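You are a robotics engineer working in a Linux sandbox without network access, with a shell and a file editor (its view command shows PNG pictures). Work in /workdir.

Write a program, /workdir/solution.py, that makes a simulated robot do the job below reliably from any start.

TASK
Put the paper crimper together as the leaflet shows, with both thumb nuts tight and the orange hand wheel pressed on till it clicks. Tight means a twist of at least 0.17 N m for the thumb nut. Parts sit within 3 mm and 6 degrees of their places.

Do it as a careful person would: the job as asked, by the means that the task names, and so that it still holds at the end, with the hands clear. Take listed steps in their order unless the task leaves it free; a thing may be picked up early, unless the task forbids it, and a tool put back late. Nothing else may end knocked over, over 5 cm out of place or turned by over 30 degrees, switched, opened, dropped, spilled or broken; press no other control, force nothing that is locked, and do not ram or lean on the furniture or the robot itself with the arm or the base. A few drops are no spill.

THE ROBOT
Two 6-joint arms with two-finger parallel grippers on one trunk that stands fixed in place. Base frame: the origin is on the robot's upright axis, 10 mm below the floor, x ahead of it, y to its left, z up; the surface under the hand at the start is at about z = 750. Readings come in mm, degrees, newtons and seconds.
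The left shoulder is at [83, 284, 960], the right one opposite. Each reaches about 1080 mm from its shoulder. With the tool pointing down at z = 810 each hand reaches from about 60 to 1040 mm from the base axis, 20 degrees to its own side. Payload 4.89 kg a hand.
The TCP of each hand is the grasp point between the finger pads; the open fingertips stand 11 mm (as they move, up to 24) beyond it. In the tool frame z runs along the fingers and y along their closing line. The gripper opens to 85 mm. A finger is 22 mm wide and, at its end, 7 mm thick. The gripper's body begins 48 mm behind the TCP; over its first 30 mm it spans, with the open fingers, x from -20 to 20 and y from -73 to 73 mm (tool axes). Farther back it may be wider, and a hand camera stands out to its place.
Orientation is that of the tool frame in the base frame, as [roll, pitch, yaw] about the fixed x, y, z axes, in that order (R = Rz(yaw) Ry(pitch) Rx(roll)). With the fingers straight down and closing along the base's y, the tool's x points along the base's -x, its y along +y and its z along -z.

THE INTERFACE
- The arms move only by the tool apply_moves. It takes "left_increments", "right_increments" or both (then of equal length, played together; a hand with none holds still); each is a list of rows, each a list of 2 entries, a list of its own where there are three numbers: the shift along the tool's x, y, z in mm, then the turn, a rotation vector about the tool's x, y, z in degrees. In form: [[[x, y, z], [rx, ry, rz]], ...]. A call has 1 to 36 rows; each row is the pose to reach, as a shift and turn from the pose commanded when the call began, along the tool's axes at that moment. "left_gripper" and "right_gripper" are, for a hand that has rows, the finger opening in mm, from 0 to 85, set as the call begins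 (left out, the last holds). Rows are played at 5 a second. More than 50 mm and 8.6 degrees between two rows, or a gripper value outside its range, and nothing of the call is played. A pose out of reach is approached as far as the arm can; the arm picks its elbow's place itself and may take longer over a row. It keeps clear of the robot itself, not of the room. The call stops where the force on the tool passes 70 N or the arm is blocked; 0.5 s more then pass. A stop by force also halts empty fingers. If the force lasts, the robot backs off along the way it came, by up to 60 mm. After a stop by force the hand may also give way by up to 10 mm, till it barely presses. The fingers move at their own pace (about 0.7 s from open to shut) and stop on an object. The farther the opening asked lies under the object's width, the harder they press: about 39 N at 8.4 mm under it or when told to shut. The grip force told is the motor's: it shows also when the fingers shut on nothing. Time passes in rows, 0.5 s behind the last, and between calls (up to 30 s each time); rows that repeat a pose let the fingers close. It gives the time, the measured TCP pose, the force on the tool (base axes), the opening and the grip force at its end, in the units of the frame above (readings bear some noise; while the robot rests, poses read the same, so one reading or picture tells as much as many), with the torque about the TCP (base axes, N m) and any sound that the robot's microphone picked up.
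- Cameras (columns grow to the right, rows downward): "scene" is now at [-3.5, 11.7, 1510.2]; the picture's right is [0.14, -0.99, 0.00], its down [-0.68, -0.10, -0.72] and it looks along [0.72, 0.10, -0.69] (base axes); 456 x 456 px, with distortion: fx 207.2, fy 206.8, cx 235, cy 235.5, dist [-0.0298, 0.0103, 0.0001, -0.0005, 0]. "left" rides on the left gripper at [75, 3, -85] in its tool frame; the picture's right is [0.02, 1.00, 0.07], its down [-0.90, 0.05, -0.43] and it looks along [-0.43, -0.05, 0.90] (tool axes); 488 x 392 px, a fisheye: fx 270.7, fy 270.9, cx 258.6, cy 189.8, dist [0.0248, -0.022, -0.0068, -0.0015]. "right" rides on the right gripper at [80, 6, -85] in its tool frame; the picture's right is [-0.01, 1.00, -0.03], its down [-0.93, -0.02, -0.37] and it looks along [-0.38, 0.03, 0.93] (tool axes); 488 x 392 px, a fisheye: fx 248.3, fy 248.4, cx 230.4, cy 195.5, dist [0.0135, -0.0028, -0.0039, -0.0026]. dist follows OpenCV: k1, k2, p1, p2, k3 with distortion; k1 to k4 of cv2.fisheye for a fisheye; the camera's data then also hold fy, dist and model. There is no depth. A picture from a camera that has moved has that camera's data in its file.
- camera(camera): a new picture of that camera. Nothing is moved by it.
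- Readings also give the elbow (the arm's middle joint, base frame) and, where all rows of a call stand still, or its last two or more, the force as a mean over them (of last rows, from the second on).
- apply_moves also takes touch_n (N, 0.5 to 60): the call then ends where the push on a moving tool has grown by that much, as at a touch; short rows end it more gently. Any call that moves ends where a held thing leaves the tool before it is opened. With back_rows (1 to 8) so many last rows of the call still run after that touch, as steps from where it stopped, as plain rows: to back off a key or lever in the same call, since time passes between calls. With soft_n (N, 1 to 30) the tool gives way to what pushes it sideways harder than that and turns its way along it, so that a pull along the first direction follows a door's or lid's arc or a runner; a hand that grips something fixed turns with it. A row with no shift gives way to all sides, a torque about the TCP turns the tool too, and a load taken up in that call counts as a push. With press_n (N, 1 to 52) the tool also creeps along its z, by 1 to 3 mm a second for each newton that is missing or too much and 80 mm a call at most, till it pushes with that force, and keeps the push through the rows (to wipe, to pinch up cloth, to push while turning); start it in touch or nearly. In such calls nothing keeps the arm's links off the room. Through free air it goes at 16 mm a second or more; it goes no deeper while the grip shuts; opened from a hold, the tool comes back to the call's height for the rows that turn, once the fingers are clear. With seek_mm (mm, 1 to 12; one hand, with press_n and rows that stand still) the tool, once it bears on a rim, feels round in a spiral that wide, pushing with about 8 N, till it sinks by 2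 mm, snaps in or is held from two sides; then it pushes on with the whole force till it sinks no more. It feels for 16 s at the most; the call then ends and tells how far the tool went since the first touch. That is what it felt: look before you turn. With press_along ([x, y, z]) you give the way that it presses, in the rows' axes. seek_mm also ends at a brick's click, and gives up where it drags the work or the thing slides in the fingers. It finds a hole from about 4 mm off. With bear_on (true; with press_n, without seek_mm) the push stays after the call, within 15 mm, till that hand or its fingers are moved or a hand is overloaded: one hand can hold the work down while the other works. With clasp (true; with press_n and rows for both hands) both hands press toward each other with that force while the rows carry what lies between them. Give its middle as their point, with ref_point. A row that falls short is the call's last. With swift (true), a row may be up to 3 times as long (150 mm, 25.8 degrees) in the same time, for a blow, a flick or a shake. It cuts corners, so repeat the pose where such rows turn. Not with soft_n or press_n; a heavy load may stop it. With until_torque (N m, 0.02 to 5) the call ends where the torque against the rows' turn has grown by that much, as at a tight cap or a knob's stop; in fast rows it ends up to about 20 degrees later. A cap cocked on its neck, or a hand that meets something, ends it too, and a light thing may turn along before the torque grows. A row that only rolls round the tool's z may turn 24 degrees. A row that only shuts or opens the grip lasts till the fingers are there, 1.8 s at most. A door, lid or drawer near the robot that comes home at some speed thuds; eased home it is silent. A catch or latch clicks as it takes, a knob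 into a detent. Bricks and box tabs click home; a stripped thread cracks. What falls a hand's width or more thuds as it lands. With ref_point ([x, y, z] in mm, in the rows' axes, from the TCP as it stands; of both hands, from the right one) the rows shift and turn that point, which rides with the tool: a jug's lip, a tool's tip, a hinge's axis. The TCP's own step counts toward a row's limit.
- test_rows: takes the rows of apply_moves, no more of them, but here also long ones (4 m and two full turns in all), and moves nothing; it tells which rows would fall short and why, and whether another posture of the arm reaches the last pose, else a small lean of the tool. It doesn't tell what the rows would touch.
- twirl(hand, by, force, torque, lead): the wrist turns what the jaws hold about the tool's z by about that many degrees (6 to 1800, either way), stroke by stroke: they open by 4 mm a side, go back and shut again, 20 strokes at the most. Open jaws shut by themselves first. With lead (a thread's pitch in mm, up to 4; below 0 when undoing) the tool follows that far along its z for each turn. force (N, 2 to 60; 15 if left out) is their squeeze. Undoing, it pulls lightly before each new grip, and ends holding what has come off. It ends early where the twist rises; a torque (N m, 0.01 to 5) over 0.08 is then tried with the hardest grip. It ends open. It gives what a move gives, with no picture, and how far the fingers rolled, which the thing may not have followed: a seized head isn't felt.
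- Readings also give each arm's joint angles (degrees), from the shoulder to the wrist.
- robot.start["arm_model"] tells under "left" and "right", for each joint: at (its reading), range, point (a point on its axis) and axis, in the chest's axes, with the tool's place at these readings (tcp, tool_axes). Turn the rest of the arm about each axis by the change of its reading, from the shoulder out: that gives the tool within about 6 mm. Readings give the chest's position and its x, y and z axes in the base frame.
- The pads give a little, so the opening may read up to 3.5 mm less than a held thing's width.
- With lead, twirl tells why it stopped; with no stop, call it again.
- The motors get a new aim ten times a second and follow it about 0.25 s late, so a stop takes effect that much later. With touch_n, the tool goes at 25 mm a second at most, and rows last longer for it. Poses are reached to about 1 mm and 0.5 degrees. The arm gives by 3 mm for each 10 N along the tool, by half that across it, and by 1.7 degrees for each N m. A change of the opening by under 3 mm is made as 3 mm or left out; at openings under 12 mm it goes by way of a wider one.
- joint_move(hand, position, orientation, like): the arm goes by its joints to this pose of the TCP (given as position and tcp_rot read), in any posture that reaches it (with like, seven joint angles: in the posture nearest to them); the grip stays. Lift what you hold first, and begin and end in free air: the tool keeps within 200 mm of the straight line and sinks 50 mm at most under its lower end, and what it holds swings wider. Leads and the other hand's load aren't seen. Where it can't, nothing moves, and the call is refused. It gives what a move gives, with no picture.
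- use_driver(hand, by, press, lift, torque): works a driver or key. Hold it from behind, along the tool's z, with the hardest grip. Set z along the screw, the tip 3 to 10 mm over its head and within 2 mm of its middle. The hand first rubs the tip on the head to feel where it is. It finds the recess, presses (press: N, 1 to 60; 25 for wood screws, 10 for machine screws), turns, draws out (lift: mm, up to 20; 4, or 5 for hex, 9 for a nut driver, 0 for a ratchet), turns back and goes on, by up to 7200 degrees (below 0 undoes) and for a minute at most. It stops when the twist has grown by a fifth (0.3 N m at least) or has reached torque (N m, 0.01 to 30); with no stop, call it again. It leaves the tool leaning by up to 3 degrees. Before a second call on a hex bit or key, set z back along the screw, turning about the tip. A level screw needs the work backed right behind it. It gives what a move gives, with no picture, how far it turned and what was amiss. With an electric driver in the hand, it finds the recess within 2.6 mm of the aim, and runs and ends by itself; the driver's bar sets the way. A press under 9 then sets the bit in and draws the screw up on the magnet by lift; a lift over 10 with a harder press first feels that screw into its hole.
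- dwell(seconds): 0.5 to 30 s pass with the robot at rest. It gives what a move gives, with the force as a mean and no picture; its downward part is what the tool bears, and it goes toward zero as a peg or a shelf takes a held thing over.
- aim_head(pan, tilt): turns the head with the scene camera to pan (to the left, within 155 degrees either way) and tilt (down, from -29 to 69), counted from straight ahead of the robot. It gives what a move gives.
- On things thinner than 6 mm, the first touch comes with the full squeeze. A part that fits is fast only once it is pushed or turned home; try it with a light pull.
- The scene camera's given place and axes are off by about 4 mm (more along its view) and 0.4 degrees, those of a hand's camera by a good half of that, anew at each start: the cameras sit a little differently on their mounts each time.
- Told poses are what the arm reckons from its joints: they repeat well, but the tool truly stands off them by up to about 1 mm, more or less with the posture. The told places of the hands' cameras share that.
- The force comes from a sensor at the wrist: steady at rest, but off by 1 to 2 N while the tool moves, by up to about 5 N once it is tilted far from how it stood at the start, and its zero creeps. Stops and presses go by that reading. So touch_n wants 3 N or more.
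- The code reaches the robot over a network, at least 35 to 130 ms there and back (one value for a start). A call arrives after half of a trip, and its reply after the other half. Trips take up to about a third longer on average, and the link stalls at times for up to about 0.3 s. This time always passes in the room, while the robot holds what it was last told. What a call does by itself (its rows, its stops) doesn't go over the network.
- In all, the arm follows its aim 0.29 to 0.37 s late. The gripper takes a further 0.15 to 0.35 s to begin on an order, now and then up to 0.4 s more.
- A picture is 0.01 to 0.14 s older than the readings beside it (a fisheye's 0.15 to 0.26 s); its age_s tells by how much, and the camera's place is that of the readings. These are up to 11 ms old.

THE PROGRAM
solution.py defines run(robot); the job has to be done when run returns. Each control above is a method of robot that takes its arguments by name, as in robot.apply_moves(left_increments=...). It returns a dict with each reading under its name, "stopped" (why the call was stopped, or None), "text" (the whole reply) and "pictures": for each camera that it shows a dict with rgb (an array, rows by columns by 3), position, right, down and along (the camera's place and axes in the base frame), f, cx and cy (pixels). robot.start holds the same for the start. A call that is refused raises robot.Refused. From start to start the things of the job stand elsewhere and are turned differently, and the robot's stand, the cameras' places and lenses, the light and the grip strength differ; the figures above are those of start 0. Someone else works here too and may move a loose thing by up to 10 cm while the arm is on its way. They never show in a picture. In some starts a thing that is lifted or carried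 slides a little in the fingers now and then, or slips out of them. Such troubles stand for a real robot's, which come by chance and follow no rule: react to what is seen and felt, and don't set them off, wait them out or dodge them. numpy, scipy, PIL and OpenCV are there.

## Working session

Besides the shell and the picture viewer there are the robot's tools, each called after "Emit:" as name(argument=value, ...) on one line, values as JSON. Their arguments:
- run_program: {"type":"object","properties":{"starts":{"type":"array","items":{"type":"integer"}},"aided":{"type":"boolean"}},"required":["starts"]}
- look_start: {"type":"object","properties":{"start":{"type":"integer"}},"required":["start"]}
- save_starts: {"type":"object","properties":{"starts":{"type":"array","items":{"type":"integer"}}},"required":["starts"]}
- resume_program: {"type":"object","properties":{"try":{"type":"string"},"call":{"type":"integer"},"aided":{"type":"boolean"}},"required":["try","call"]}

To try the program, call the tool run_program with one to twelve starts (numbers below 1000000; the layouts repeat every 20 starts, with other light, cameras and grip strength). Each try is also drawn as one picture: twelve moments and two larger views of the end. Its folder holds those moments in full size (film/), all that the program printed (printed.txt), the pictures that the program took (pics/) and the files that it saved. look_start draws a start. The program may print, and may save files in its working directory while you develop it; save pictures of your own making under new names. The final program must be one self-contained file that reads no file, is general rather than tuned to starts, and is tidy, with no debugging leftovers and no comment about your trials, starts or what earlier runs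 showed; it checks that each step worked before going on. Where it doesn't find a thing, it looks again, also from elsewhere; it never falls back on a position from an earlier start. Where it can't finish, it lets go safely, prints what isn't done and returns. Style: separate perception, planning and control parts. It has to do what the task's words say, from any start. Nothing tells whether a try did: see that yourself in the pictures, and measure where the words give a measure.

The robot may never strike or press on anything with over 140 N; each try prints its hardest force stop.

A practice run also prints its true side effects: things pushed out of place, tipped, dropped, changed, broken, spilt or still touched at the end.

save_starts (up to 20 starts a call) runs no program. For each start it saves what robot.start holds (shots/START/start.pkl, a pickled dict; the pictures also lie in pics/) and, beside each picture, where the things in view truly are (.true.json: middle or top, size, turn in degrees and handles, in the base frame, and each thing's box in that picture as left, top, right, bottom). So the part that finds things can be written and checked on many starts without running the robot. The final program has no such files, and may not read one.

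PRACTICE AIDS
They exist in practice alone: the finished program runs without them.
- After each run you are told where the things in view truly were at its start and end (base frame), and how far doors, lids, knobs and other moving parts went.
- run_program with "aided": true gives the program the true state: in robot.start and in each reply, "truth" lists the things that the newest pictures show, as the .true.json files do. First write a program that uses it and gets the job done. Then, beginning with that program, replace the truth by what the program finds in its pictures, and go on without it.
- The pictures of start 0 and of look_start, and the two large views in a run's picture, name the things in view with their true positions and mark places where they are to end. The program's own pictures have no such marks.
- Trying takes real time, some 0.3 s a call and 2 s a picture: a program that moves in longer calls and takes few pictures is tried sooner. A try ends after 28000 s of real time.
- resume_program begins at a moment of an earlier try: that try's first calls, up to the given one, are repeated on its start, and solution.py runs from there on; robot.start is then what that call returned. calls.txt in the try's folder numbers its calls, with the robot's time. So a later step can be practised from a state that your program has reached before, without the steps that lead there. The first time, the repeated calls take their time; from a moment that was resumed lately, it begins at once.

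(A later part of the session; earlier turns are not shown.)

```bash
cd /workdir && cat src/40_planning.py src/50_control.py
```

```text
# ======================================================================================
# Planning: how to take a part, and where to lay it down
# ======================================================================================

DOWN = np.diag([-1.0, 1.0, -1.0])
HOVER = 55.0
RELEASE = 5.5
MOST_LEAN = 62.0
WRIST = 142.0  # behind the TCP


class Setback(Exception):
    """A step did not work out."""

    weight = 1


class NotFound(Setback):
    """A whole search was in vain."""

    weight = 5


class OutOfReach(Setback):
    """A hand did not get all the way."""


def pointing(yaw, tilt=0.0):
    """Tool axes: fingers down, tilted toward the camera's side, and the whole turned about the upright."""
    return turn(yaw * Z) @ turn(tilt * Y) @ DOWN


def lean_and_yaw(axes):
    """Tool axes as a turn about the upright followed by a lean (a level rotation vector)."""
    lean = unit(np.cross(-Z, axes[:, 2])) * angle_between(-Z, axes[:, 2])
    return lean, heading((turn(-lean) @ axes @ DOWN)[:, 0])


def lean_of(tool):
    return angle_between(tool[:3, 2], -Z)


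def backed(tool, distance):
    return tool @ pose(-distance * Z)


class Grip:
    """A way to hold a part: the tool's pose in the part's axes, and the width between the fingers."""

    def __init__(self, kind, pinch, flip, tilt, depth, aside):
        self.width = float(kind.size @ pinch)
        axes = pointing(heading(pinch) - 90 + flip, tilt)
        self.tool = pose(axes @ (aside, 0, depth - tip_reach(self.width)), axes)
        self.underhand = tilt == 180
        bite = depth + kind.shape.solids[0].hi[2]
        self.cost = abs(aside) * (0.25 if kind.long else 0.6) - 0.7 * depth + 2 * max(5 - bite, 0) + max(8 - bite, 0)


def grips(kind, pinches, flips, tilts, asides):
    deepest = 3 if kind.name in (NUT, WHEEL) else 7
    shallowest = 5 if kind.roller else 3 - kind.shape.solids[0].hi[2]
    depths = [depth for depth in (7, 5, 3, 1.5, 0, -1.5) if shallowest <= depth <= deepest]
    return [Grip(kind, *choice) for choice in itertools.product(pinches, flips, tilts, depths, asides)]


class Pick:
    """A grip on a part where it lies; for a part to be laid down again, also the tool's pose there."""

    def __init__(self, part, twin, grip, cost):
        self.part, self.pose, self.grip, self.cost = part, part.pose @ twin, grip, cost
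        self.tool = self.pose @ grip.tool
        self.opening, self.goal = None, None


class Room:
    """How much room a hand has among the things on the bench."""

    def __init__(self, bench, but=None):
        self.bench = bench
        self.points = np.vstack([carry(place, shape.skin) for shape, place in bench.bodies(but)]
                                + [carry(bench.board, rest.skin(3)) for rest in bench.board_shape.solids[1:]])

    def around(self, tool, opening):
        shape = hand_shape(round(opening))
        skin = carry(inverse(self.bench.board) @ tool, shape.skin)
        height = skin[:, 2] + BOARD_THICKNESS * self.bench.scale
        # The leaflet stands behind the board, perhaps askew, and leans back.
        behind_board = np.maximum(30 - 0.09 * np.abs(skin[:, 0]) + 0.62 * height, 45)
        before_leaflet = BOARD_HALF[1] * self.bench.scale + behind_board - skin[:, 1]
        room = min(height.min(), before_leaflet.min(), self.bench.board_shape.solids[0].distance(skin).min())
        return room if room < 0 else min(room, shape.distance(carry(inverse(tool), self.points)).min())

    def on_the_way(self, tool, opening):
        room = math.inf
        for distance in (0, 20, HOVER):
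            room = room if room < 0 else min(room, self.around(backed(tool, distance), opening))
        return room

    def free_spots(self, side):
        """Places on the board near its middle or toward that side, the most open ones first."""
        xs, ys = -side * fenced(0, 250, 15) if side else fenced(-60, 60, 15), fenced(-125, 40, 15)
        spots = carry(self.bench.board, self.bench.scale * lattice(xs, ys, [0]).reshape(-1, 3))
        reach = np.linalg.norm(spots[:, None, :2] - self.points[None, ::3, :2], axis=-1)
        return spots[np.argsort(-(reach - 0.5 * (self.points[::3, 2] - spots[0, 2])).min(1))]


class Planner:
    def __init__(self, bench):
        self.bench = bench
        self.tried, self.reachable = [], {}

    def arm_gets_there(self, hand, tool):
        """Asks the robot, once for poses that are much alike."""
        key = (hand.arm, *np.rint(tool[:3, 3] / 30), *np.rint(tool[:3, :3] * 8).ravel())
        if key not in self.reachable:
            hover = backed(tool, HOVER)
            self.reachable[key] = hand.can_reach(moved(hover, 110 * Z), hover, moved(tool, -10 * X))
        return self.reachable[key]

    def within_reach(self, hand, tool):
        outward = unit((tool[:3, 3] - hand.shoulder) * (1, 1, 0))
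        return (lean_of(tool) < MOST_LEAN and tool[:3, 2] @ outward > -0.6 and abs(hand.wrist_turn(tool)) < 160
                and backed(tool, WRIST + 100)[0, 3] > 150)

    def for_seat(self, hand, part, seat):
        """The best pick with which the hand can also bring the part into its seat, if there is one."""
        kind, room = part.kind, Room(self.bench, part)
        flips, tilts = ([0], [-25]) if kind.name == WHEEL else ([0, 180], [0])
        asides = (0, -8, 8, -16, 16, -24, 24) if kind.long else (0,)
        picks = []
        for grip in grips(kind, kind.pinches, flips, tilts, asides):
            tool = self.bench.frame @ seat @ grip.tool
            spare = room.on_the_way(tool, grip.width + RELEASE)
            if spare > 0.3 and abs(hand.wrist_turn(tool)) < 160:
                cost = grip.cost + 1.2 * max(3.5 - spare, 0) + abs(hand.wrist_turn(tool)) / 50 + grip.width / 3
                picks += [Pick(part, twin, grip, cost) for twin in kind.twins]
        return self._best(hand, room, picks)

    def for_turning(self, hand, part):
        """For a flat, long part that lies upside down, the best pick that leaves room for the other hand's fingers."""
        kind, most = part.kind, part.kind.size[0] / 4
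        asides = [aside for aside in fenced(-most, most, 9) if abs(aside) + most > 32 and not kind.roller]
        picks = [Pick(part, pose(), grip, grip.cost) for grip in grips(kind, [Y], (0, 180), [180], asides)]
        return self._best(hand, Room(self.bench, part), picks)

    def meeting(self, giver, kind, held):
        """The giving hand's pose for a handover, and the other hand's pose in the part's axes."""
        tool = pose(self.bench.board[:3, 3] * (1, 0, 1) + (-90, 0, 240), pointing(-90 * giver.side, -75))
        end = pose(-math.copysign(kind.size[0] / 4, inverse(held)[0, 3]) * X)
        holds = [end @ Grip(kind, Y, flip, -30, 3, 0).tool for flip in (0, 180)]
        return tool, min(holds, key=lambda hold: lean_of(tool @ held @ hold))

    def for_laying(self, hand, part, side):
        """The best pick with which to lay the part on a free spot, nearer to its right way up, if there is one."""
        kind, room = part.kind, Room(self.bench, part)
        asides = (0, -12, 12, -24, 24) if kind.long else (0, -4, 4, -8, 8)
        upright = max((part.pose @ twin)[2, 2] for twin in kind.twins)
        for face in kind.faces:
            if face[2, 2] < min(upright + 0.3, 0.9):
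                continue
            choice = [grip for grip in grips(kind, kind.pinches, (0, 180), range(0, 360, 15), asides)
                      if lean_of(pose(axes=face) @ grip.tool) < MOST_LEAN]
            picks = [Pick(part, twin, grip, grip.cost + lean_of(pose(axes=face) @ grip.tool) / 10)
                     for grip in choice for twin in kind.twins]
            goal = functools.lru_cache(None)(lambda grip: self.laying(hand, room, kind, face, grip.tool, grip.width, side))
            pick = self._best(hand, room, picks, lambda pick: goal(pick.grip) is not None)
            if pick is not None:
                pick.goal = goal(pick.grip)
                return pick
        return None

    def laying(self, hand, room, kind, face, hold, width, side):
        """A tool pose that sets a part, held so, on this face on a free spot, if there is one."""
        for spot in room.free_spots(side)[:12:3]:
            lying = pose(self.bench.resting(kind.shape, face, spot[None])[0], self.bench.board[:3, :3] @ face)
            places = [moved(lying, vector=yaw * Z) for yaw in range(0, 360, 30)]
            for place in sorted(places, key=lambda p: abs(hand.wrist_turn(p @ hold))):
                if (self.within_reach(hand, place @ hold) and room.on_the_way(place @ hold, width + RELEASE) > 1.0
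                        and kind.shape.distance(carry(inverse(place), room.points)).min() > 6
                        and self.bench.past_edge(carry(place, kind.shape.skin)).max() < 0
                        and self.arm_gets_there(hand, place @ hold)):
                    return place @ hold
        return None

    def _best(self, hand, room, picks, acceptable=lambda pick: True):
        picks = [pick for pick in picks if pick.tool[2, 2] < -0.4 and self.within_reach(hand, pick.tool)]
        for pick in picks:
            pick.cost += lean_of(pick.tool) / 8 + abs(hand.wrist_turn(pick.tool)) / 100
            pick.cost += 2 * (np.trace(hand.pose[:3, :3].T @ pick.tool[:3, :3]) < 2.97)
            pick.cost += 4 * sum(max(gap(pick.tool, tool)) < 6 for tool in self.tried)
        best, least = None, math.inf
        for pick in sorted(picks, key=lambda pick: pick.cost):
            if pick.cost >= least:
                break
            for slack in (14, 9, 5):
                opening = min(pick.grip.width + slack, 85)
                spare = min(room.around(pick.tool, pick.grip.width), room.on_the_way(pick.tool, opening))
                cost = pick.cost + 1.2 * max(3 - spare, 0) + (14 - slack) / 5
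                if spare > 0.7 and cost < least and self.arm_gets_there(hand, pick.tool) and acceptable(pick):
                    best, least, pick.opening = pick, cost, opening
        return best


# ======================================================================================
# Control: one hand's moves and senses
# ======================================================================================

WIDE_OPEN = 85.0
FULL_SQUEEZE = 7.5  # mm over which the grip grows to its full strength
GIVE = np.array([0.15, 0.15, 0.3])  # mm that an arm yields per newton along its tool's axes


class Link:
    """The robot, with its latest readings and all that it has heard."""

    def __init__(self, robot):
        self.robot, self.readings, self.sounds = robot, robot.start, []

    def do(self, action, **arguments):
        """Tells whether the robot stopped before the action's end."""
        try:
            self.readings = getattr(self.robot, action)(**arguments)
        except self.robot.Refused as refusal:
            raise Setback(f"the robot refused: {refusal}") from refusal
        if self.readings.get("heard"):
            self.sounds.append(str(self.readings["heard"]))
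        return bool(self.readings["stopped"])

    def picture(self, camera):
        return self.robot.camera(camera=camera)["pictures"][camera]


class Hand:
    def __init__(self, link, arm):
        self.link, self.arm = link, arm
        self.name, self.side = (("left", 1), ("right", -1))[arm]
        start = link.robot.start
        model = start["arm_model"][self.name]
        self.shoulder = np.add(model["point"][0], start["chest position"])
        self.crank = np.subtract(model["point"][6], model["point"][0]) @ model["axis"][1]  # wrist beside the arm's plane
        self.offset, self.mount_error = np.zeros(3), np.eye(4)
        self.mount = inverse(self.pose) @ told_camera(start["pictures"][self.name])
        self.strength = 39.0  # N, read anew whenever the fingers shut
        self.way_out = None  # where to go first when the hand is next called away

    def reading(self, name):
        return np.array(self.link.readings[f"{self.name}_{name}"], float)

    @property
    def pose(self):
        axes = Rotation.from_euler("xyz", self.reading("tcp_rot"), degrees=True).as_matrix()
        return pose(self.offset + self.reading("position"), axes)

    @property
    def opening(self):
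        return float(np.clip(self.reading("grip_width"), 0, WIDE_OPEN))

    @property
    def force(self):
        return self.reading("wrist_force")

    def wrist_turn(self, tool):
        """How far the wrist stands from the middle of its range at this pose."""
        out = (backed(tool, WRIST)[:3, 3] - self.shoulder)[:2]
        plane = heading(out) - math.degrees(math.asin(np.clip(self.crank / np.linalg.norm(out), -1, 1)))
        across = turn(plane * Z)[:, 1] @ tool[:3, :3]
        return -math.degrees(math.atan2(across[0], across[1]))

    def way(self, start, goal, step, angle_step=7):
        """Poses along a straight line, the wrist turning by way of the middle of its range."""
        (lean0, yaw0), (lean1, yaw1) = lean_and_yaw(start[:3, :3]), lean_and_yaw(goal[:3, :3])
        swing = self.wrist_turn(goal) - self.wrist_turn(start)
        swing += wrap(yaw1 - yaw0 - swing)
        angle = math.hypot(swing, np.linalg.norm(lean1 - lean0))
        count = max(1, math.ceil(gap(start, goal)[0] / step), math.ceil(angle / angle_step))
        return [pose(start[:3, 3] + t * (goal[:3, 3] - start[:3, 3]),
                     turn(lean0 + t * (lean1 - lean0)) @ pointing(yaw0 + t * swing))
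                for t in np.arange(1, count + 1) / count]

    def rows(self, poses):
        back = inverse(self.pose)
        return [[(back @ p)[:3, 3].tolist(), turn_vector((back @ p)[:3, :3]).tolist()] for p in poses]

    def can_reach(self, *goals):
        """Whether the arm could go from here through these poses."""
        poses = [self.pose]
        for goal in goals:
            poses += self.way(poses[-1], goal, 200, 40)
        reply = self.link.robot.test_rows(**{self.name + "_increments": self.rows(poses[1:])})
        log('reach', goals[-1], reply["text"])
        return "short" not in reply["text"]

    def play(self, poses, opening=None, **options):
        """Goes through the poses. Tells whether the robot stopped on the way."""
        for first in range(0, len(poses), 30):
            batch = poses[first:first + 30]
            arguments = {self.name + "_increments": self.rows(self.way(self.pose, batch[0], 48)[:-1] + batch)}
            if opening is not None:
                arguments[self.name + "_gripper"] = float(np.clip(opening, 0, WIDE_OPEN))
            if self.link.do("apply_moves", **arguments, **options):
                return True
            if max(gap(self.pose, batch[-1])) > 20:
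                break
        return False

    def go(self, *goals, step=40.0, rest=1, opening=None):
        """Moves through free air, by straight lines from goal to goal."""
        poses = [self.pose]
        for goal in goals:
            poses += self.way(poses[-1], goal, step) + [goal]
        stopped = self.play(poses[1:] + [goals[-1]] * (rest - 1), opening)
        distance, angle = gap(self.pose, goals[-1])
        if stopped:
            raise Setback(f"the {self.name} hand was stopped: {self.link.readings['stopped']}")
        if distance > 8 or angle > 4:
            raise OutOfReach(f"the {self.name} hand fell short by {distance:.0f} mm and {angle:.0f} degrees")

    def settle(self, goal):
        """Moves a short way, and makes up for what the arm falls short by."""
        for _ in range(3):
            distance, angle = gap(self.pose, goal)
            if distance < 0.2 and angle < 0.15:
                break
            self.go(goal, step=10, rest=2)

    def feel(self, shift, force, step=2.0):
        """Moves until the push grows by that force. Tells whether it did."""
        goal = moved(self.pose, shift)
        return self.play(self.way(self.pose, goal, step) + [goal], touch_n=force)

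    def seek(self, way):
        """Bears on lightly and feels round in a small spiral till what is held sinks in."""
        self.play([self.pose] * 2, press_n=8, seek_mm=3, press_along=(way @ self.pose[:3, :3]).tolist())

    def wiggle(self, way, across):
        """Bears on lightly and moves a little to and fro."""
        self.play([moved(self.pose, share * across) for share in [*np.sin(fenced(0, 2 * np.pi, 0.25)), 0, 0]],
                  press_n=6, press_along=(way @ self.pose[:3, :3]).tolist())

    def grip(self, opening):
        self.play([self.pose], opening)
        self.rest()
        if opening == 0:
            self.strength = float(self.reading("finger_force"))

    def clasp(self, width, force):
        """Grips a thing of about this width with about this force, if the hand has that much."""
        wide, force = self.opening, min(force, self.strength)
        opening = width - 1 - FULL_SQUEEZE * force / self.strength
        self.grip(opening)
        excess = self.reading("finger_force") - force
        if abs(excess) > 5:
            self.grip(wide)
            self.grip(opening + FULL_SQUEEZE * excess / self.strength)

    def wrench(self, width, force, enough):
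        """Grips a nut from above, bears on it and turns it by steps till the twist is enough. Gives the most twist."""
        idle = []
        for _ in range(4):
            self.rest()
            idle.append(self.reading("moment")[2])
        self.clasp(width, force)
        self.play([moved(self.pose, -depth * Z) for depth in (2, 4, 6, 6)])
        twists, most = [0.0] * 3, 0.0
        ff = []
        while len(twists) < 18 and most < enough:
            self.play([self.pose @ spin(angle * Z) for angle in (1.5, 3, 3)])
            twists.append(self.reading("moment")[2] - np.mean(idle))
            most = max(most, np.mean(twists[-4:]))
            ff.append(int(self.reading("finger_force")))
        log('twist', self.strength, np.round(twists[3:], 2).tolist(), min(ff), max(ff), self.force)
        self.play([moved(self.pose, 6 * Z)] * 2)
        return most

    def rest(self):
        self.link.do("dwell", seconds=0.5)

    def aiming(self, target, distance, axes):
        """The tool pose with these axes whose camera looks at the target from that far."""
        return pose(target - axes @ carry(self.mount, distance * Z), axes)

    def look(self):
        data = self.link.picture(self.name)
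        camera = moved(told_camera(data) @ self.mount_error, self.offset)
        return View(Picture(data), camera, [(gripper_shape(self.opening), self.pose)])
```

```bash
cd /workdir && cat src/60_job.py
```

```text
# ======================================================================================
# The job
# ======================================================================================

TABLE_HEIGHT = 755.0
TRAVEL_HEIGHT = 165.0
MOST_TRIES = 15
TIGHT = 0.17  # N m


class Load:
    """A part in a hand, with its pose in the tool's axes and the tool pose at which it was picked up."""

    def __init__(self, hand, kind, held, origin):
        self.hand, self.kind, self.held, self.origin = hand, kind, held, origin
        self.width, self.first_sight = hand.opening, None

    @property
    def pose(self):
        return self.hand.pose @ self.held

    def tool_for(self, place):
        return place @ inverse(self.held)

    @property
    def lost(self):
        return self.hand.opening < 4

    def check(self):
        if self.lost:
            raise Setback(f"the {self.kind.name} has left the fingers")

    def look(self):
        """A view past the part, which has to sit in the fingers as it did at first."""
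        self.check()
        view, shape = self.hand.look(), self.kind.shape
        own = [view.relative_to(self.hand.pose)]
        before = self.first_sight.pose if self.first_sight else self.held
        fit = Fit(shape, own, refine(shape, own, before, [1.5, 0.3, 0.1, 0.2, 0.3, 0.3]))
        self.first_sight = self.first_sight or fit
        log('held', self, fit, before)
        if fit.support < max(0.5, self.first_sight.support - 0.17) or gap(fit.pose, before)[0] > 1.8:
            raise Setback("it has slid in the fingers")
        return view.past([(shape, self.pose)])


class Job:
    def __init__(self, robot):
        self.link = Link(robot)
        self.left, self.right = self.hands = [Hand(self.link, 0), Hand(self.link, 1)]
        self.bench = self.planner = self.load = None

    def run(self):
        self.take_stock()
        tries = collections.Counter()
        while self.to_fit():
            kind = self.to_fit()[0]
            if tries[kind] >= MOST_TRIES:
                raise Setback(f"the {kind.name} could not be fitted")
            try:
                self.attempt(kind)
                tries[kind] += 1
            except Setback as setback:
                print(f"{kind.name}: {setback}")
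                tries[kind] += setback.weight
        self.clear_hands()

    def to_fit(self):
        return [kind for kind in self.bench.kinds for _ in self.open_seats(kind)]

    def still_to_do(self):
        return "all parts" if self.bench is None else ", ".join(kind.name for kind in self.to_fit()) or "nothing"

    def give_up(self):
        for step in (self.free_hands, self.clear_hands) if self.bench else ():
            with contextlib.suppress(Setback):
                step()

    # ---------------------------------------------------------------------- getting about

    def lifted(self, tool):
        return moved(tool, max(self.bench.board[2, 3] + TRAVEL_HEIGHT - tool[2, 3], 0) * Z)

    def rise(self, hand):
        """Draws the hand out from among the things and up."""
        stops, hand.way_out = [] if hand.way_out is None else [hand.way_out], None
        if stops or gap(hand.pose, self.lifted(hand.pose))[0] > 5:
            hand.go(*stops, self.lifted((stops or [hand.pose])[0]), step=25)

    def travel(self, hand, goal, opening=None):
        """Goes up, across and down."""
        self.rise(hand)
        hand.go(self.lifted(goal), goal, opening=opening)

    def park(self, hand):
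        spot = pose(self.bench.board[:3, 3] + (-60, 320 * hand.side, 290), DOWN)
        if gap(hand.pose, spot)[0] > 10:
            self.travel(hand, spot)

    def make_way_for(self, hand):
        self.park(self.hands[1 - hand.arm])

    def clear_hands(self):
        for hand in sorted(self.hands, key=lambda h: h.pose[2, 3]):
            self.park(hand)

    def hand_near(self, place):
        return self.left if place[1] > self.bench.board[1, 3] else self.right

    def look_at(self, hand, target, distance, yaw, tilt):
        axes = pointing(heading(self.bench.board[:3, 1]) + yaw * hand.side, tilt)
        return self.look_from(hand, hand.aiming(target, distance, axes))

    def look_from(self, hand, tool):
        self.rise(hand)
        with contextlib.suppress(OutOfReach):
            self.travel(hand, self.lifted(tool), WIDE_OPEN)
        return hand.look()

    def survey(self, hand, variant=0):
        """Views of this hand's half of the board."""
        spots = (((70, 85, 0, -5), (70, -125, 0, 0), (250, -125, 0, 15), (250, 85, 0, 0), (210, 70, -70, 0)),
                 ((40, 110, 70, -10), (40, -150, 70, 0), (200, -150, -70, 0), (330, -40, 30, -5), (200, 110, -70, -10)))
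        return [self.look_at(hand, carry(self.bench.board, (-x * hand.side, y + 30, 0)), 290, yaw, tilt)
                for x, y, yaw, tilt in spots[variant]]

    # ---------------------------------------------------------------------- finding things

    def take_stock(self):
        """Finds the board and the frame, gauges the cameras on the frame, and finds the parts."""
        self.bench = Bench(*self.glance(), 1.0)
        self.clear_hands()
        calibration = None
        for hand in self.hands:
            middle = self.bench.frame[:3, 3] + 40 * Z
            views = [self.look_at(hand, middle, *aim) for aim in ((230, -80, -20), (200, -30, 20), (260, 30, -25), (200, 80, 15))]
            if calibration is None:
                fit, scale = find_frame(views, self.bench.frame[:3, 3], (0.92, 0.97, 1.02), fenced(-20, 20, 4))
                if fit is None:
                    raise Setback("the frame is not to be seen")
                calibration = Calibration(fit.pose, scale)
            calibration.views += [(hand.arm, view) for view in views + self.survey(hand)]
            calibration.fit((5, 4, 3, 3, 2, 2))
            calibration.touches[hand.arm] = self.touch_pedestal(hand, calibration)
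            self.park(hand)
        calibration.fit((2, 2, 1.5))
        for hand in self.hands:
            hand.offset, hand.mount_error = calibration.offsets[hand.arm], calibration.mount_error(hand.arm)
        views = [calibration.corrected(*entry) for entry in calibration.views]
        board = moved(self.bench.board, (calibration.frame[2, 3] - self.bench.board[2, 3]) * Z)
        board = refine(board_shape().scaled(calibration.scale), views, board, [30, 30, 0.01, 0.01, 0.01, 5], (16, 12, 8, 4, 2))
        self.bench = Bench(board, calibration.frame, calibration.scale)
        self.planner = Planner(self.bench)
        log('cal', self, calibration)
        if not self.bench.track_frame(views):
            raise Setback("the frame's edges are not to be made out")
        self.bench.update(views)

    def glance(self):
        for pan, tilt in ((0, 50), (0, 40), (25, 50), (-25, 50)):
            self.link.do("aim_head", pan=pan, tilt=tilt)
            data = self.link.picture("scene")
            layout = rough_layout(View(Picture(data), told_camera(data)), TABLE_HEIGHT)
            if layout:
                return layout
        raise Setback("the board with the frame is not to be seen")

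    def touch_pedestal(self, hand, calibration):
        top = carry(calibration.frame, calibration.scale * np.array([0, PEDESTAL_Y, PEDESTAL_TOP]))
        self.travel(hand, pose(top + (tip_reach(0) + 12) * Z, pointing(heading(calibration.frame[:3, 1]))), 0)
        if not hand.feel(-22 * Z, 4, 1.5):
            raise Setback("the frame's pedestal is not where it seemed to be")
        hand.play([moved(hand.pose, -Z)] * 2)
        return hand.pose[2, 3] - tip_reach(0)

    def view_frame(self, hand):
        """Measures the frame anew, from two sides. Gives the views."""
        self.make_way_for(hand)
        for distance in (215, 320, 215):
            middle = carry(self.bench.frame, (0, -10, 45))
            views = [self.look_at(hand, middle, distance, yaw, 0) for yaw in (-55, 55)]
            if self.bench.track_frame(views) and np.linalg.norm(carry(self.bench.frame, (0, -10, 45)) - middle) < 20:
                return views
        raise Setback("the frame is not to be seen")

    def find(self, kind):
        """A loose part of this kind; if one of them is missing, the hands look round first."""
        for variant, hand in itertools.product((0, 1), sorted(self.hands, key=lambda h: h.pose[2, 3])):
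            if not self.bench.missing(kind):
                break
            views = self.view_frame(hand)
            for seat in self.open_seats(kind):
                self.bench.seek_at_seat(kind, seat, views)
            if self.bench.missing(kind):
                self.bench.update(views + self.survey(hand, variant))
        for part in self.bench.loose:
            if part.kind is kind:
                return part
        raise NotFound("none is to be seen")

    # ---------------------------------------------------------------------- one part

    def open_seats(self, kind):
        return [seat for seat in kind.seats if not any(seat is taken for _, taken in self.bench.fitted)]

    def attempt(self, kind):
        """Brings a part into its seat or, if it lies awkwardly, to a better place."""
        if self.load is not None:
            hand = self.load.hand
            self.free_hands()
            self.view_frame(hand)
        part = self.find(kind)
        hand = self.hand_near(part.place - 90 * Y * (kind.name == WHEEL))
        seat = min(self.open_seats(kind), key=lambda s: s[0, 3] * hand.side) if part.seat is None else part.seat
        self.make_way_for(hand)
        if part.seat is None or kind.name not in (NUT, WHEEL):
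            pick = self.approach(hand, part, seat)
            self.take(hand, pick)
            if pick.goal is not None:
                return self.lay_down(pick.goal)
            if pick.grip.underhand:
                return self.turn_over()
            self.line_up(seat)
        else:
            self.bench.loose.remove(part)
        if kind.name == WHEEL:
            self.press_wheel_on(seat)
        elif kind.name == NUT:
            self.screw_nut_on(hand, part, seat)
        else:
            self.insert(seat, 1.6)
            self.let_go()
        self.confirm(hand, kind, seat)

    def plan(self, hand, part, seat):
        handing_over = part.kind.name == WHEEL and hand is self.left
        pick = None if handing_over else self.planner.for_seat(hand, part, seat)
        pick = pick or self.planner.for_turning(hand, part)
        pick = pick or self.planner.for_laying(hand, part, 0 if handing_over else hand.side)
        if pick is None:
            raise Setback(f"there is no room to grip the {part.kind.name}")
        return pick

    def approach(self, hand, part, seat):
        """Looks at the part from close by, and ends with the open fingers over it."""
        for looks in range(3):
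            pick = self.plan(hand, part, seat)
            hover = backed(pick.tool, HOVER)
            if looks and max(gap(hand.pose, hover)) < 14:
                return pick
            aside = pose(part.place, pointing(lean_and_yaw(hover[:3, :3])[1]))
            aside = min((aside @ pose((-30, 110 * side, 0)) for side in SIDES),
                        key=lambda p: np.linalg.norm(p[:3, 3] - carry(self.bench.board, (-120 * hand.side, -60, 0))))
            views = [self.look_from(hand, aside)]
            self.travel(hand, hover, pick.opening)
            views.append(hand.look())
            self.bench.update(views)
            if part not in self.bench.loose:
                raise Setback("it is not where it was")
        return self.plan(hand, part, seat)

    def reach_down(self, hand, tool, opening):
        """Brings the open fingers round a part, feeling their way."""
        if max(gap(hand.pose, backed(tool, HOVER))) > 14:
            self.travel(hand, backed(tool, HOVER), opening)
        hand.way_out = backed(tool, HOVER - 15)
        hand.go(hand.way_out, opening=opening)
        for distance in (8, 0):
            if hand.feel(backed(tool, distance)[:3, 3] - hand.pose[:3, 3], 5, 5):
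                raise Setback("the fingers met something")

    def close_on(self, hand, width):
        opening = hand.opening
        hand.grip(0)
        if not -3.5 < hand.opening - width < 1.5:
            log('closed', hand.opening, width)
            hand.grip(opening)
            raise Setback("the fingers did not close on it squarely")

    def take(self, hand, pick):
        kind = pick.part.kind
        self.planner.tried.append(pick.tool)
        self.reach_down(hand, pick.tool, pick.opening)
        if gap(hand.pose, pick.tool)[0] > 3 or not self.bench.lies_there(pick.part, hand.look()):
            raise Setback("it is not between the fingers")
        self.close_on(hand, pick.grip.width)
        log('take', self, hand, pick)
        held = inverse(pick.grip.tool)
        held[[0, 2], 3] = (inverse(hand.pose) @ pick.pose)[[0, 2], 3]
        self.load = Load(hand, kind, held, hand.pose)
        self.bench.loose.remove(pick.part)
        hand.way_out = moved(hand.pose, 12 * Z)
        if pick.goal is None:
            self.load.look()

    def let_go(self):
        self.load.hand.grip(self.load.width + RELEASE)
        self.load = None

    def lay_down(self, tool):
        load, hand = self.load, self.load.hand
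        self.travel(hand, moved(tool, 45 * Z))
        load.check()
        hand.feel(-35 * Z, 5, 5) or hand.feel(-24 * Z, 4)
        self.bench.loose.append(Part(load.kind, load.pose))
        self.let_go()
        hand.way_out = backed(hand.pose, 30)

    def turn_over(self):
        """Gives the held part to the other hand, face to face, which lays it down the other way up."""
        load, giver, taker = self.load, self.load.hand, self.hands[1 - self.load.hand.arm]
        meeting, hold = self.planner.meeting(giver, load.kind, load.held)
        self.travel(giver, meeting)
        load.check()
        self.reach_down(taker, load.pose @ hold, load.width + 16)
        self.close_on(taker, load.kind.size[1])
        self.load = Load(taker, load.kind, inverse(hold), load.origin)
        giver.grip(load.width + 16)
        giver.way_out, taker.way_out = backed(giver.pose, HOVER), None
        self.park(giver)
        self.free_hands()

    def free_hands(self):
        """Lays down what is still held."""
        load = self.load
        if load is not None and not load.lost:
            self.make_way_for(load.hand)
            tools = (self.planner.laying(load.hand, Room(self.bench), load.kind, face, moved(inverse(load.held), 7 * face[2]),
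                                         load.width, load.hand.side) for face in load.kind.faces)
            self.lay_down(next((tool for tool in tools if tool is not None), load.origin))
        self.load = None

    def line_up(self, seat):
        """Holds the part high over the way into its seat, sure of how it sits in the fingers and of the frame."""
        load, hand = self.load, self.load.hand

        def hover():
            self.travel(hand, self.lifted(self.before(seat, load.kind.lead + 20)))

        hover()
        if not self.bench.frame_stands(load.look()):
            self.view_frame(self.hands[1 - hand.arm])
            self.make_way_for(hand)
            hover()
            load.look()

    def before(self, seat, distance):
        """The tool pose that holds the part that far before its seat."""
        return self.load.tool_for(self.bench.frame @ moved(seat, -distance * self.load.kind.way))

    def insert(self, seat, tolerance):
        """Brings the held part to its seat, or so near it; where it is held up, it feels round and starts anew."""
        load, hand, kind = self.load, self.load.hand, self.load.kind
        way = self.bench.frame[:3, :3] @ kind.way
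        hand.way_out = self.before(seat, kind.lead + 14)
        hand.feel(hand.way_out[:3, 3] - hand.pose[:3, 3], 6, 5)
        for _ in range(2):
            load.look()
            hand.settle(self.before(seat, kind.lead + 4))
            self.push_toward(seat, way, tolerance)
            log('insert', self, '(0, 0)', self.short_of(seat))
            if self.short_of(seat) > max(kind.lead - 4, tolerance) and not kind.roller:
                hand.seek(way)
                log('insert', self, 'seek', self.short_of(seat))
            if self.short_of(seat) > tolerance or kind.roller:
                hand.wiggle(way, np.cross(way, self.bench.frame[:3, 1]) * (3.8 if kind.roller else 2.2))
                log('insert', self, 'wiggle', self.short_of(seat))
            if self.short_of(seat) < -2 - tolerance:
                raise Setback("there is nothing to bear it in its seat")
            if self.short_of(seat) < tolerance:
                return
            hand.go(moved(hand.pose, min(self.short_of(seat) - kind.lead - 8, 0) * way), step=5)
        raise Setback("it does not go into its seat")

    def short_of(self, seat):
        """How far the held part has yet to go."""
        self.load.check()
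        return (seat - inverse(self.bench.frame) @ self.load.pose)[:3, 3] @ self.load.kind.way

    def push_toward(self, seat, way, tolerance):
        """Pushes lightly for as long as the part gets on."""
        hand, before = self.load.hand, math.inf
        while tolerance < self.short_of(seat) < before - 0.7:
            before = self.short_of(seat)
            hand.feel((before + 3) * way, 4)
            self.load.check()
            hand.play([moved(hand.pose, 1.5 * way)] * 2)

    def confirm(self, hand, kind, seat):
        """Draws the hand back, and sees that the part sits in its seat, and the unfastened feed plate still in its own."""
        self.planner.tried.clear()
        self.bench.fitted.append((kind, seat))
        doubts = [entry for entry in self.bench.fitted if entry[1] is seat or entry[0].name == PLATE]
        for looking in (hand, self.hands[1 - hand.arm]):
            views = self.view_frame(looking)
            doubts = [entry for entry in doubts if not self.bench.is_seated(*entry, views)]
            if not doubts:
                return
        self.bench.fitted = [entry for entry in self.bench.fitted if not any(entry is doubt for doubt in doubts)]
        raise Setback(f"the {doubts[0][0].name} is not seen in its seat")

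    # ---------------------------------------------------------------------- nuts and wheel

    def screw_nut_on(self, hand, nut, seat):
        """Sets the nut on its stud, unless it is there already, runs it down and tightens it.

        The grip is no harder than need be, or the nut chatters on its thread and shakes the frame.
        """
        if self.load is None:
            stud = moved(self.bench.frame @ seat, (nut.place - carry(self.bench.frame, seat[:3, 3])) * Z)
            centred = stud @ pose((tip_reach(NUT_FLATS) - 3) * Z, pointing(90))
            self.reach_down(hand, centred, NUT_FLATS + 14)
        else:
            hand.grip(self.load.width - 3.5)
            self.insert(seat, nut.kind.lead - 3)
            centred = hand.pose @ pose(self.load.held[:3, 3] * (1, 1, 0))
            self.let_go()
        hand.settle(centred)
        for _ in range(6):
            if self.link.do("twirl", hand=hand.name, by=1800, lead=0.8, torque=0.06) and self.tighten(hand):
                return
        raise Setback("it does not come tight")

    def tighten(self, hand):
        """Turns the nut on, with a harder grip each time that the fingers slip. Tells whether it came tight."""
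        square, opening, most = moved(hand.pose, vector=45 * round(1 - hand.wrist_turn(hand.pose) / 45) * Z), hand.opening, 0
        for force in (33, 45, 60):
            hand.go(square)
            hand.settle(square)
            most = max(most, hand.wrench(NUT_FLATS * self.bench.scale, force, 1.6 * TIGHT))
            hand.grip(opening)
            if not 0.4 * TIGHT < most < 1.5 * TIGHT:
                break
        return most > 1.15 * TIGHT

    def press_wheel_on(self, seat):
        """Presses the wheel on with the right hand while the left fingertips back the shaft's other end."""
        self.set_fingertips(self.left, -SHORT_END)
        if self.load is not None:
            self.link.sounds.clear()
            self.insert(seat, self.load.kind.lead - 5)
            self.press_till_click()
            self.let_go()
        if not self.clicked():
            self.set_fingertips(self.right, LONG_END + 12)
            self.press_till_click()
        if not self.clicked():
            raise Setback("it has not clicked")

    def set_fingertips(self, hand, x):
        """Brings the shut fingertips against what is about at this place on the long roller's axis."""
        frame = self.bench.frame
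        inward = hand.side * frame[:3, 0]
        end = frame @ pose(self.bench.scale * np.array([x, 0, LOWER_AXIS]), pointing(90 + 90 * hand.side, 60))
        self.travel(hand, moved(end, -12 * inward) @ pose((-11, 0, -tip_reach(0))), 0)
        hand.way_out = moved(hand.pose, -10 * inward)
        hand.feel(16 * inward, 3, 1)

    def press_till_click(self):
        def apart():
            return gap(self.left.pose, self.right.pose)[0]

        idle, start, pushed = self.right.force, apart(), 0.0
        for _ in range(24):
            if self.clicked() or pushed > 54 or apart() < start - 12:
                break
            self.squeeze(5)
            pushed = (self.right.force - idle) @ self.bench.frame[:3, 0]
            log('press', self)
        log('pressed', float(pushed), start - apart())
        self.squeeze(-pushed - 3)

    def clicked(self):
        return any("snap" in sound or "click" in sound for sound in self.link.sounds)

    def squeeze(self, force):
        """Moves both hands toward each other along the shaft, by as much as they yield under this force."""
        rows = {}
        for hand in self.hands:
            shift = GIVE * (hand.side * force * self.bench.frame[:3, 0] @ hand.pose[:3, :3])
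            rows[hand.name + "_increments"] = [[(share * shift).tolist(), [0, 0, 0]] for share in (0.5, 1, 1)]
        self.link.do("apply_moves", **rows)


def run(robot):
    job = Job(robot)
    try:
        job.run()
    except Setback as setback:
        print(f"Not finished: {setback}. Still to be fitted: {job.still_to_do()}.")
        job.give_up()
```

```bash
cd /workdir && cat dev.py mk.py mkx.py lib.py t47.py seg.sh rep.sh; ls runs | tail -20
```

```text
import pickle,time,traceback
np.set_printoptions(precision=1,suppress=True,linewidth=200)
_f=open('dev.txt','w'); _print=print; G=dict(n=0,views=[],t=0)
def out(*a): _print('[%d]'%G['n'],*a,file=_f,flush=True)
def print(*a): _print('[%d]'%G['n'],*a); out('!!',*a)
def extra(o): return [l for l in o['text'].split('\n') if not l.startswith(('left_','right_','chest','head pan','t:','stops so far')) and 'joints allow' not in l and 'changed by as much' not in l]
_do=Link.do
def do(self,action,**kw):
    G['n']+=1; r=_do(self,action,**kw); ex=extra(self.readings)
    if ex: out('  ',action,self.readings['t'],ex)
    return r
Link.do=do
_pic=Link.picture
def picture(self,c):
    G['n']+=1; r=self.robot.camera(camera=c); G['truth']=r.get('truth'); return r['pictures'][c]
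Link.picture=picture
_look=Hand.look
def look(self):
    v=_look(self); j=G['job']; b=j.bench
    G['views'].append(dict(n=G['n'],arm=self.arm,pic={q:getattr(v.picture,q) for q in('rgb','focal','centre','dist','fisheye')},camera=v.camera,tool=self.pose,w=self.opening,state=state(j),truth=G['truth'],joints=self.reading('joint angles'))); return v
Hand.look=look
def state(j):
    b=j.bench
    return dict(board=b.board,frame=b.frame,scale=b.scale,loose=[(p.kind.name,p.pose) for p in b.loose],fitted=[(k.name,[s is x for x in k.seats].index(True)) for k,s in b.fitted],load=j.load and (j.load.hand.arm,j.load.kind.name,j.load.held,j.load.width),hands=[{q:getattr(h,q) for q in('arm','name','side','shoulder','crank','offset','mount_error','mount','strength')} for h in j.hands])
def dpose(a,b): return '%s %s'%(b[:3,3]-a[:3,3],turn_vector(b[:3,:3]@a[:3,:3].T))
def log(what,*a):
    if what=='check':
        p,f,n=a
        if min(f.support,n.support)<.58 or gap(f.pose,p.pose)[0]>2: out('  check',p.kind.name,p.place,'sup %.2f %.2f'%(f.support,n.support),dpose(p.pose,f.pose))
    elif what=='seek':
        k,seed,th,f=a
        if f.support>.45: out('  seek',k.name,f.pose[:3,3],int(th),'sup %.2f tilt %.0f'%(f.support,angle_between(f.pose[:3,2],Z)))
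    elif what=='frame': b,f=a; out('  frame',carry(inverse(b.frame),f.pose[:3,3])[:2],'%.1f sup %.2f'%(turn_vector(f.pose[:3,:3]@b.frame[:3,:3].T)[2],f.support))
    elif what=='seated':
        if a[0].name!=PLATE or a[5]==1 or a[1].support<.7 or a[4]>1.5: out('  seated',a[0].name,'sup %.2f'%a[1].support,dpose(a[3],inverse(a[2])@a[1].pose),'%.1f'%a[4])
    elif what=='held': out('  held',a[0].kind.name,dpose(a[2],a[1].pose),'sup %.2f w %.1f'%(a[1].support,a[0].hand.opening))
    elif what=='cal': out('cal',a[1].frame[:3,3],'%.4f'%a[1].scale,a[1].mounts.ravel(),a[1].offsets[0],carry(inverse(a[1].frame),a[0].bench.board[:3,3]))
    elif what=='take': j,h,p=a; out('TAKE',p.part.kind.name,h.name,p.part.place,'lean %.0f'%lean_of(p.tool),'hold',inverse(p.grip.tool)[:3,3],'open %.0f w %.1f/%.1f'%(p.opening,h.opening,p.grip.width),'err',carry(inverse(p.tool),h.pose[:3,3]),'LAY' if p.goal is not None else '')
    elif what=='insert': out('  insert',a[0].load.kind.name,a[1],'short %.1f'%a[2],a[0].load.hand.force)
    elif what=='reach':
        G['n']+=1
        if 'short' in a[1]: out('  unreachable',a[0][:3,3],backed(a[0],242)[:3,3],a[1][28:90])
    elif what=='bed':
        if a[3]>2.2: out('  bed',a[0].name,dpose(a[1],a[2]),'%.1f'%a[3])
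    elif what=='press': out('  press',a[0].right.force@a[0].bench.frame[:3,:3],a[0].left.force@a[0].bench.frame[:3,:3])
    else: out('  ',what,*['%.2f'%x if isinstance(x,float) else x for x in a])
_att=Job.attempt
def attempt(self,kind):
    G.setdefault('states',{})[G['n']]=state(self); out('ATTEMPT',kind.name,'t',self.link.readings['t'],'cpu %.0f'%time.process_time()); return _att(self,kind)
Job.attempt=attempt
_init=Job.__init__
def restore(self,st,link):
    self.link=link; self.hands=[]
    for d in st['hands']:
        h=Hand.__new__(Hand); h.strength=39.; h.__dict__.update(d); h.link=link; h.way_out=None; self.hands.append(h)
    self.left,self.right=self.hands
    b=self.bench=Bench(st['board'],st['frame'],st['scale']); K={k.name:k for k in b.kinds}
    b.loose=[Part(K[n],p) for n,p in st['loose']]; b.fitted=[(K[n],K[n].seats[i]) for n,i in st['fitted']]
    self.planner=Planner(b); self.load=None
    self.take_stock=lambda: None
def init(self,robot):
    G['job']=self
    if 'resume' in G:
        Hand.__init__=lambda *a: None
        _init(self,robot); restore(self,G['resume'],self.link)
    else: _init(self,robot)
Job.__init__=init
_run=run
def run(robot):
    try: _run(robot)
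    finally: pickle.dump(dict(views=G['views'],states=G.get('states')),open('log.pkl','wb'))
#!/usr/bin/env python
"""mk.py [run call]: build solution.py; with run/call embed the job state for resume_program"""
import sys,glob,pickle,base64
src=''.join(open(f).read() for f in sorted(glob.glob('src/*.py')))+open('dev.py').read()
if len(sys.argv)>2:
    d=glob.glob('runs/%s*'%sys.argv[1])[0]
    st=pickle.load(open(d+'/log.pkl','rb'))['states']; n=int(sys.argv[2]); print(d,sorted(st))
    src+='\nG["resume"]=pickle.loads(__import__("base64").b64decode(%r)); G["n"]=%d\n'%(base64.b64encode(pickle.dumps(st[n])),n)
open('solution.py','w').write(src)
compile(src,'solution.py','exec')
#!/usr/bin/env python
"""mkx.py experiment.py run call [run call ...]: build solution.py with an experiment that starts from the view state nearest before call"""
import sys,glob,pickle,base64
src=''.join(open(f).read() for f in sorted(glob.glob('src/*.py')))+open('dev.py').read()
sts=[]
for r,n in zip(sys.argv[2::2],map(int,sys.argv[3::2])):
    d=glob.glob('runs/%s*'%r)[0]
    D=pickle.load(open(d+'/log.pkl','rb'))
    t=float([l for l in open(d+'/calls.txt') if l.split()[0]==str(n)][0].split()[1])
    sts.append((t,n,r,D['states'][n] if n in D['states'] else [v for v in D['views'] if v['n']<=n][-1]['state']))
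src+='''
STS=pickle.loads(__import__("base64").b64decode(%r))
def begin(robot):
    t,n,r,st=min(STS,key=lambda s:abs(s[0]-robot.start['t'])); G['resume']=st; G['n']=n; G['run']=r
    j=Job(robot)
    if st['load']:
        a,name,held,w=st['load']; j.load=Load(j.hands[a],[k for k in j.bench.kinds if k.name==name][0],held,None); j.load.width=w
    return j
def truth(j,*names,tag=''):
    j.link.picture('scene'); T=G['truth']; F=j.bench.frame
    out(tag,*[(t['name'][-5:],carry(inverse(F),t['centre']),t['yaw'],t['tilt']) for t in T if any(q in t['name'] for q in names) and np.linalg.norm(carry(inverse(F),t['centre']))<130])
'''%base64.b64encode(pickle.dumps(sts))+open(sys.argv[1]).read()+'''
def run(robot):
    try: experiment(begin(robot))
    finally: pickle.dump(dict(views=G['views'],states=G.get('states')),open('log.pkl','wb'))
'''
open('solution.py','w').write(src); compile(src,'s','exec')
import glob,pickle,time,sys
for f in sorted(glob.glob('/workdir/src/*.py')): exec(compile(open(f).read(),f,'exec'))
from cam import grid, Cam
np.set_printoptions(precision=2,suppress=True,linewidth=170)
STARTS=[0,1,2,3,5,6,7,8,9,11,14,16,19]
def load(s):
    return pickle.load(open(f'/workdir/runs/{"009" if s==0 else "010"}_start{s}/log.pkl','rb'))
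def rawview(v): return View(Picture(v['data']),told_camera(v['data']),[(gripper_shape(v['w']),v['tool'])])
def truthk(D): return [t for t in D['truth'] if 'board' in t['name']][0]['size'][0]/660
def getcal(s):
    c=pickle.load(open(f'/workdir/cal/{s}.pkl','rb')); cal=Calibration(c['frame'],c['scale']); cal.mounts,cal.offsets=c['mounts'],c['offsets']; return cal
def draw(view,items,C,w=60,ppm=4,gain=.7):
    z=unit(C-view.eye); x=-view.camera[:3,0]; x=unit(x-z*(x@z)); y=np.cross(z,x); d=np.linalg.norm(C-view.eye)
    w,h=(w,w) if np.isscalar(w) else w
    u,v=np.meshgrid((np.arange(int(w*ppm))-w*ppm/2)/ppm,(np.arange(int(h*ppm))-h*ppm/2)/ppm)
    im=sample(view.picture.rgb,view.project(C+u[...,None]*x+v[...,None]*y),cv2.INTER_CUBIC); im=(255*(im/255.)**gain).astype(np.uint8)
    for it,col in zip(items,[(255,0,0),(0,255,0),(255,255,0)]*9):
        q=Outline(view,*it).points-view.eye; q=q/(q@z)[:,None]*d
        for a,b in zip(q@x*ppm+w*ppm/2,q@y*ppm+h*ppm/2):
            a,b=int(round(a)),int(round(b))
            if 0<=a<im.shape[1] and 0<=b<im.shape[0]: im[b,a]=col
    return im
def truthpose_err(part,T,k):
    c=carry(part.pose,(part.kind.shape.lo+part.kind.shape.hi)/2)
    t=min([t for t in T if t['name'] not in('leaflet','blue project board')],key=lambda t:np.linalg.norm(c-t['centre']))
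    return t,np.linalg.norm(c-t['centre'])
def log(*a): pass
def loadrun(r):
    d=glob.glob('/workdir/runs/%s*'%r)[0]; return pickle.load(open(d+'/log.pkl','rb'))
def mkview(v,withload=True):
    p=Picture.__new__(Picture); p.__dict__.update(v['pic'])
    view=View(p,v['camera'],[(gripper_shape(v['w']),v['tool'])])
    ld=v['state']['load']
    if ld and withload:
        K={k.name:k for k in kit(v['state']['scale'])}; view=view.past([(K[ld[1]].shape,v['tool']@ld[2])])
    return view
def mkbench(st):
    b=Bench(st['board'],st['frame'],st['scale']); K=b.K={k.name:k for k in b.kinds}
    b.loose=[Part(K[n],p) for n,p in st['loose']]; b.fitted=[(K[n],K[n].seats[i]) for n,i in st['fitted']]
    return b
class FakeHand(Hand):
    def __init__(self,d,p=None): self.__dict__.update(d); self._p=pose((450,300*self.side,1040),DOWN) if p is None else p
    pose=property(lambda s:s._p)
    def can_reach(self,*g): return True
def mkhands(st): return [FakeHand(d) for d in st['hands']]
from lib import *
D=loadrun(sys.argv[1]); a,b=map(int,sys.argv[2:4])
ims=[]
for v in D['views']:
    if a<=v['n']<=b:
        print(v['n'],[(t['name'],t['centre'],t['size'],t['yaw'],t['tilt']) for t in v['truth'] if 'plate' in t['name'] or 'frame' in t['name']])
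        B=mkbench(v['state'])
        ims.append(draw(mkview(v),[],carry(B.frame,(0,-20,40)),w=(190,150),ppm=3))
ims=ims[-4:]
cv2.imwrite('o.png',np.vstack([np.hstack(ims[:2]),np.hstack(ims[2:])])[...,::-1])
#!/bin/bash
cut -c1-${4:-140} runs/$1/dev.txt | awk -F'[][]' "(\$2>=$2 && \$2<=$3)" | sed 's/  */ /g'
#!/bin/bash
# short report of runs matching prefix
for d in runs/$1*; do echo "=== $d $(stat -c %y $d/dev.txt | cut -c12-19)"; grep -v " cal \|  seek\|  held\|  press \|heard: snap\|ATTEMPT\|  check\|twirl\|unreachable\|first touch" $d/dev.txt | python3 -c "
import sys,re
for l in sys.stdin:
    l=l.rstrip(); f=lambda p: float(re.search(p,l).group(1))
    if ' frame [' in l:
        v=[abs(float(x)) for x in re.findall(r'-?\d+\.\d*',l.split('frame')[1])]
        if max(v[:3])<1.3 and v[3]>.62: continue
    elif 'seated' in l:
        v=[abs(float(x)) for x in re.findall(r'-?\d+\.\d*',l.split('sup')[1])]
        if v[0]>.65 and max(v[1:4])<1.7 and max(v[4:7])<3 and v[7]<1.8: continue
    elif 'stands' in l:
        a,b=map(float,l.split()[-2:])
        if a>.5 and a>.75*b: continue
    elif ' lies ' in l:
        if float(l.split()[2])>.56: continue
    elif 'TAKE' in l:
        if 'LAY' not in l and ('wheel' in l or f(r'lean (\d+)')<5): continue
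    elif 'insert' in l and '(0, 0)' in l:
        if f(r'short (-?[0-9.]+)')<(7 if 'nut' in l or 'wheel' in l else 1.65): continue
    print(re.sub(r'  +',' ',l)[:150])
"; done
031_start14
031_start16
031_start19
031_start8
032_start19
033_start19
034_start19
035_start19
036_start19
037_start9
038_start14
039_start14
040_start14
041_start14
042_start12
042_start13
042_start15
042_start17
042_start18
042_start7
```

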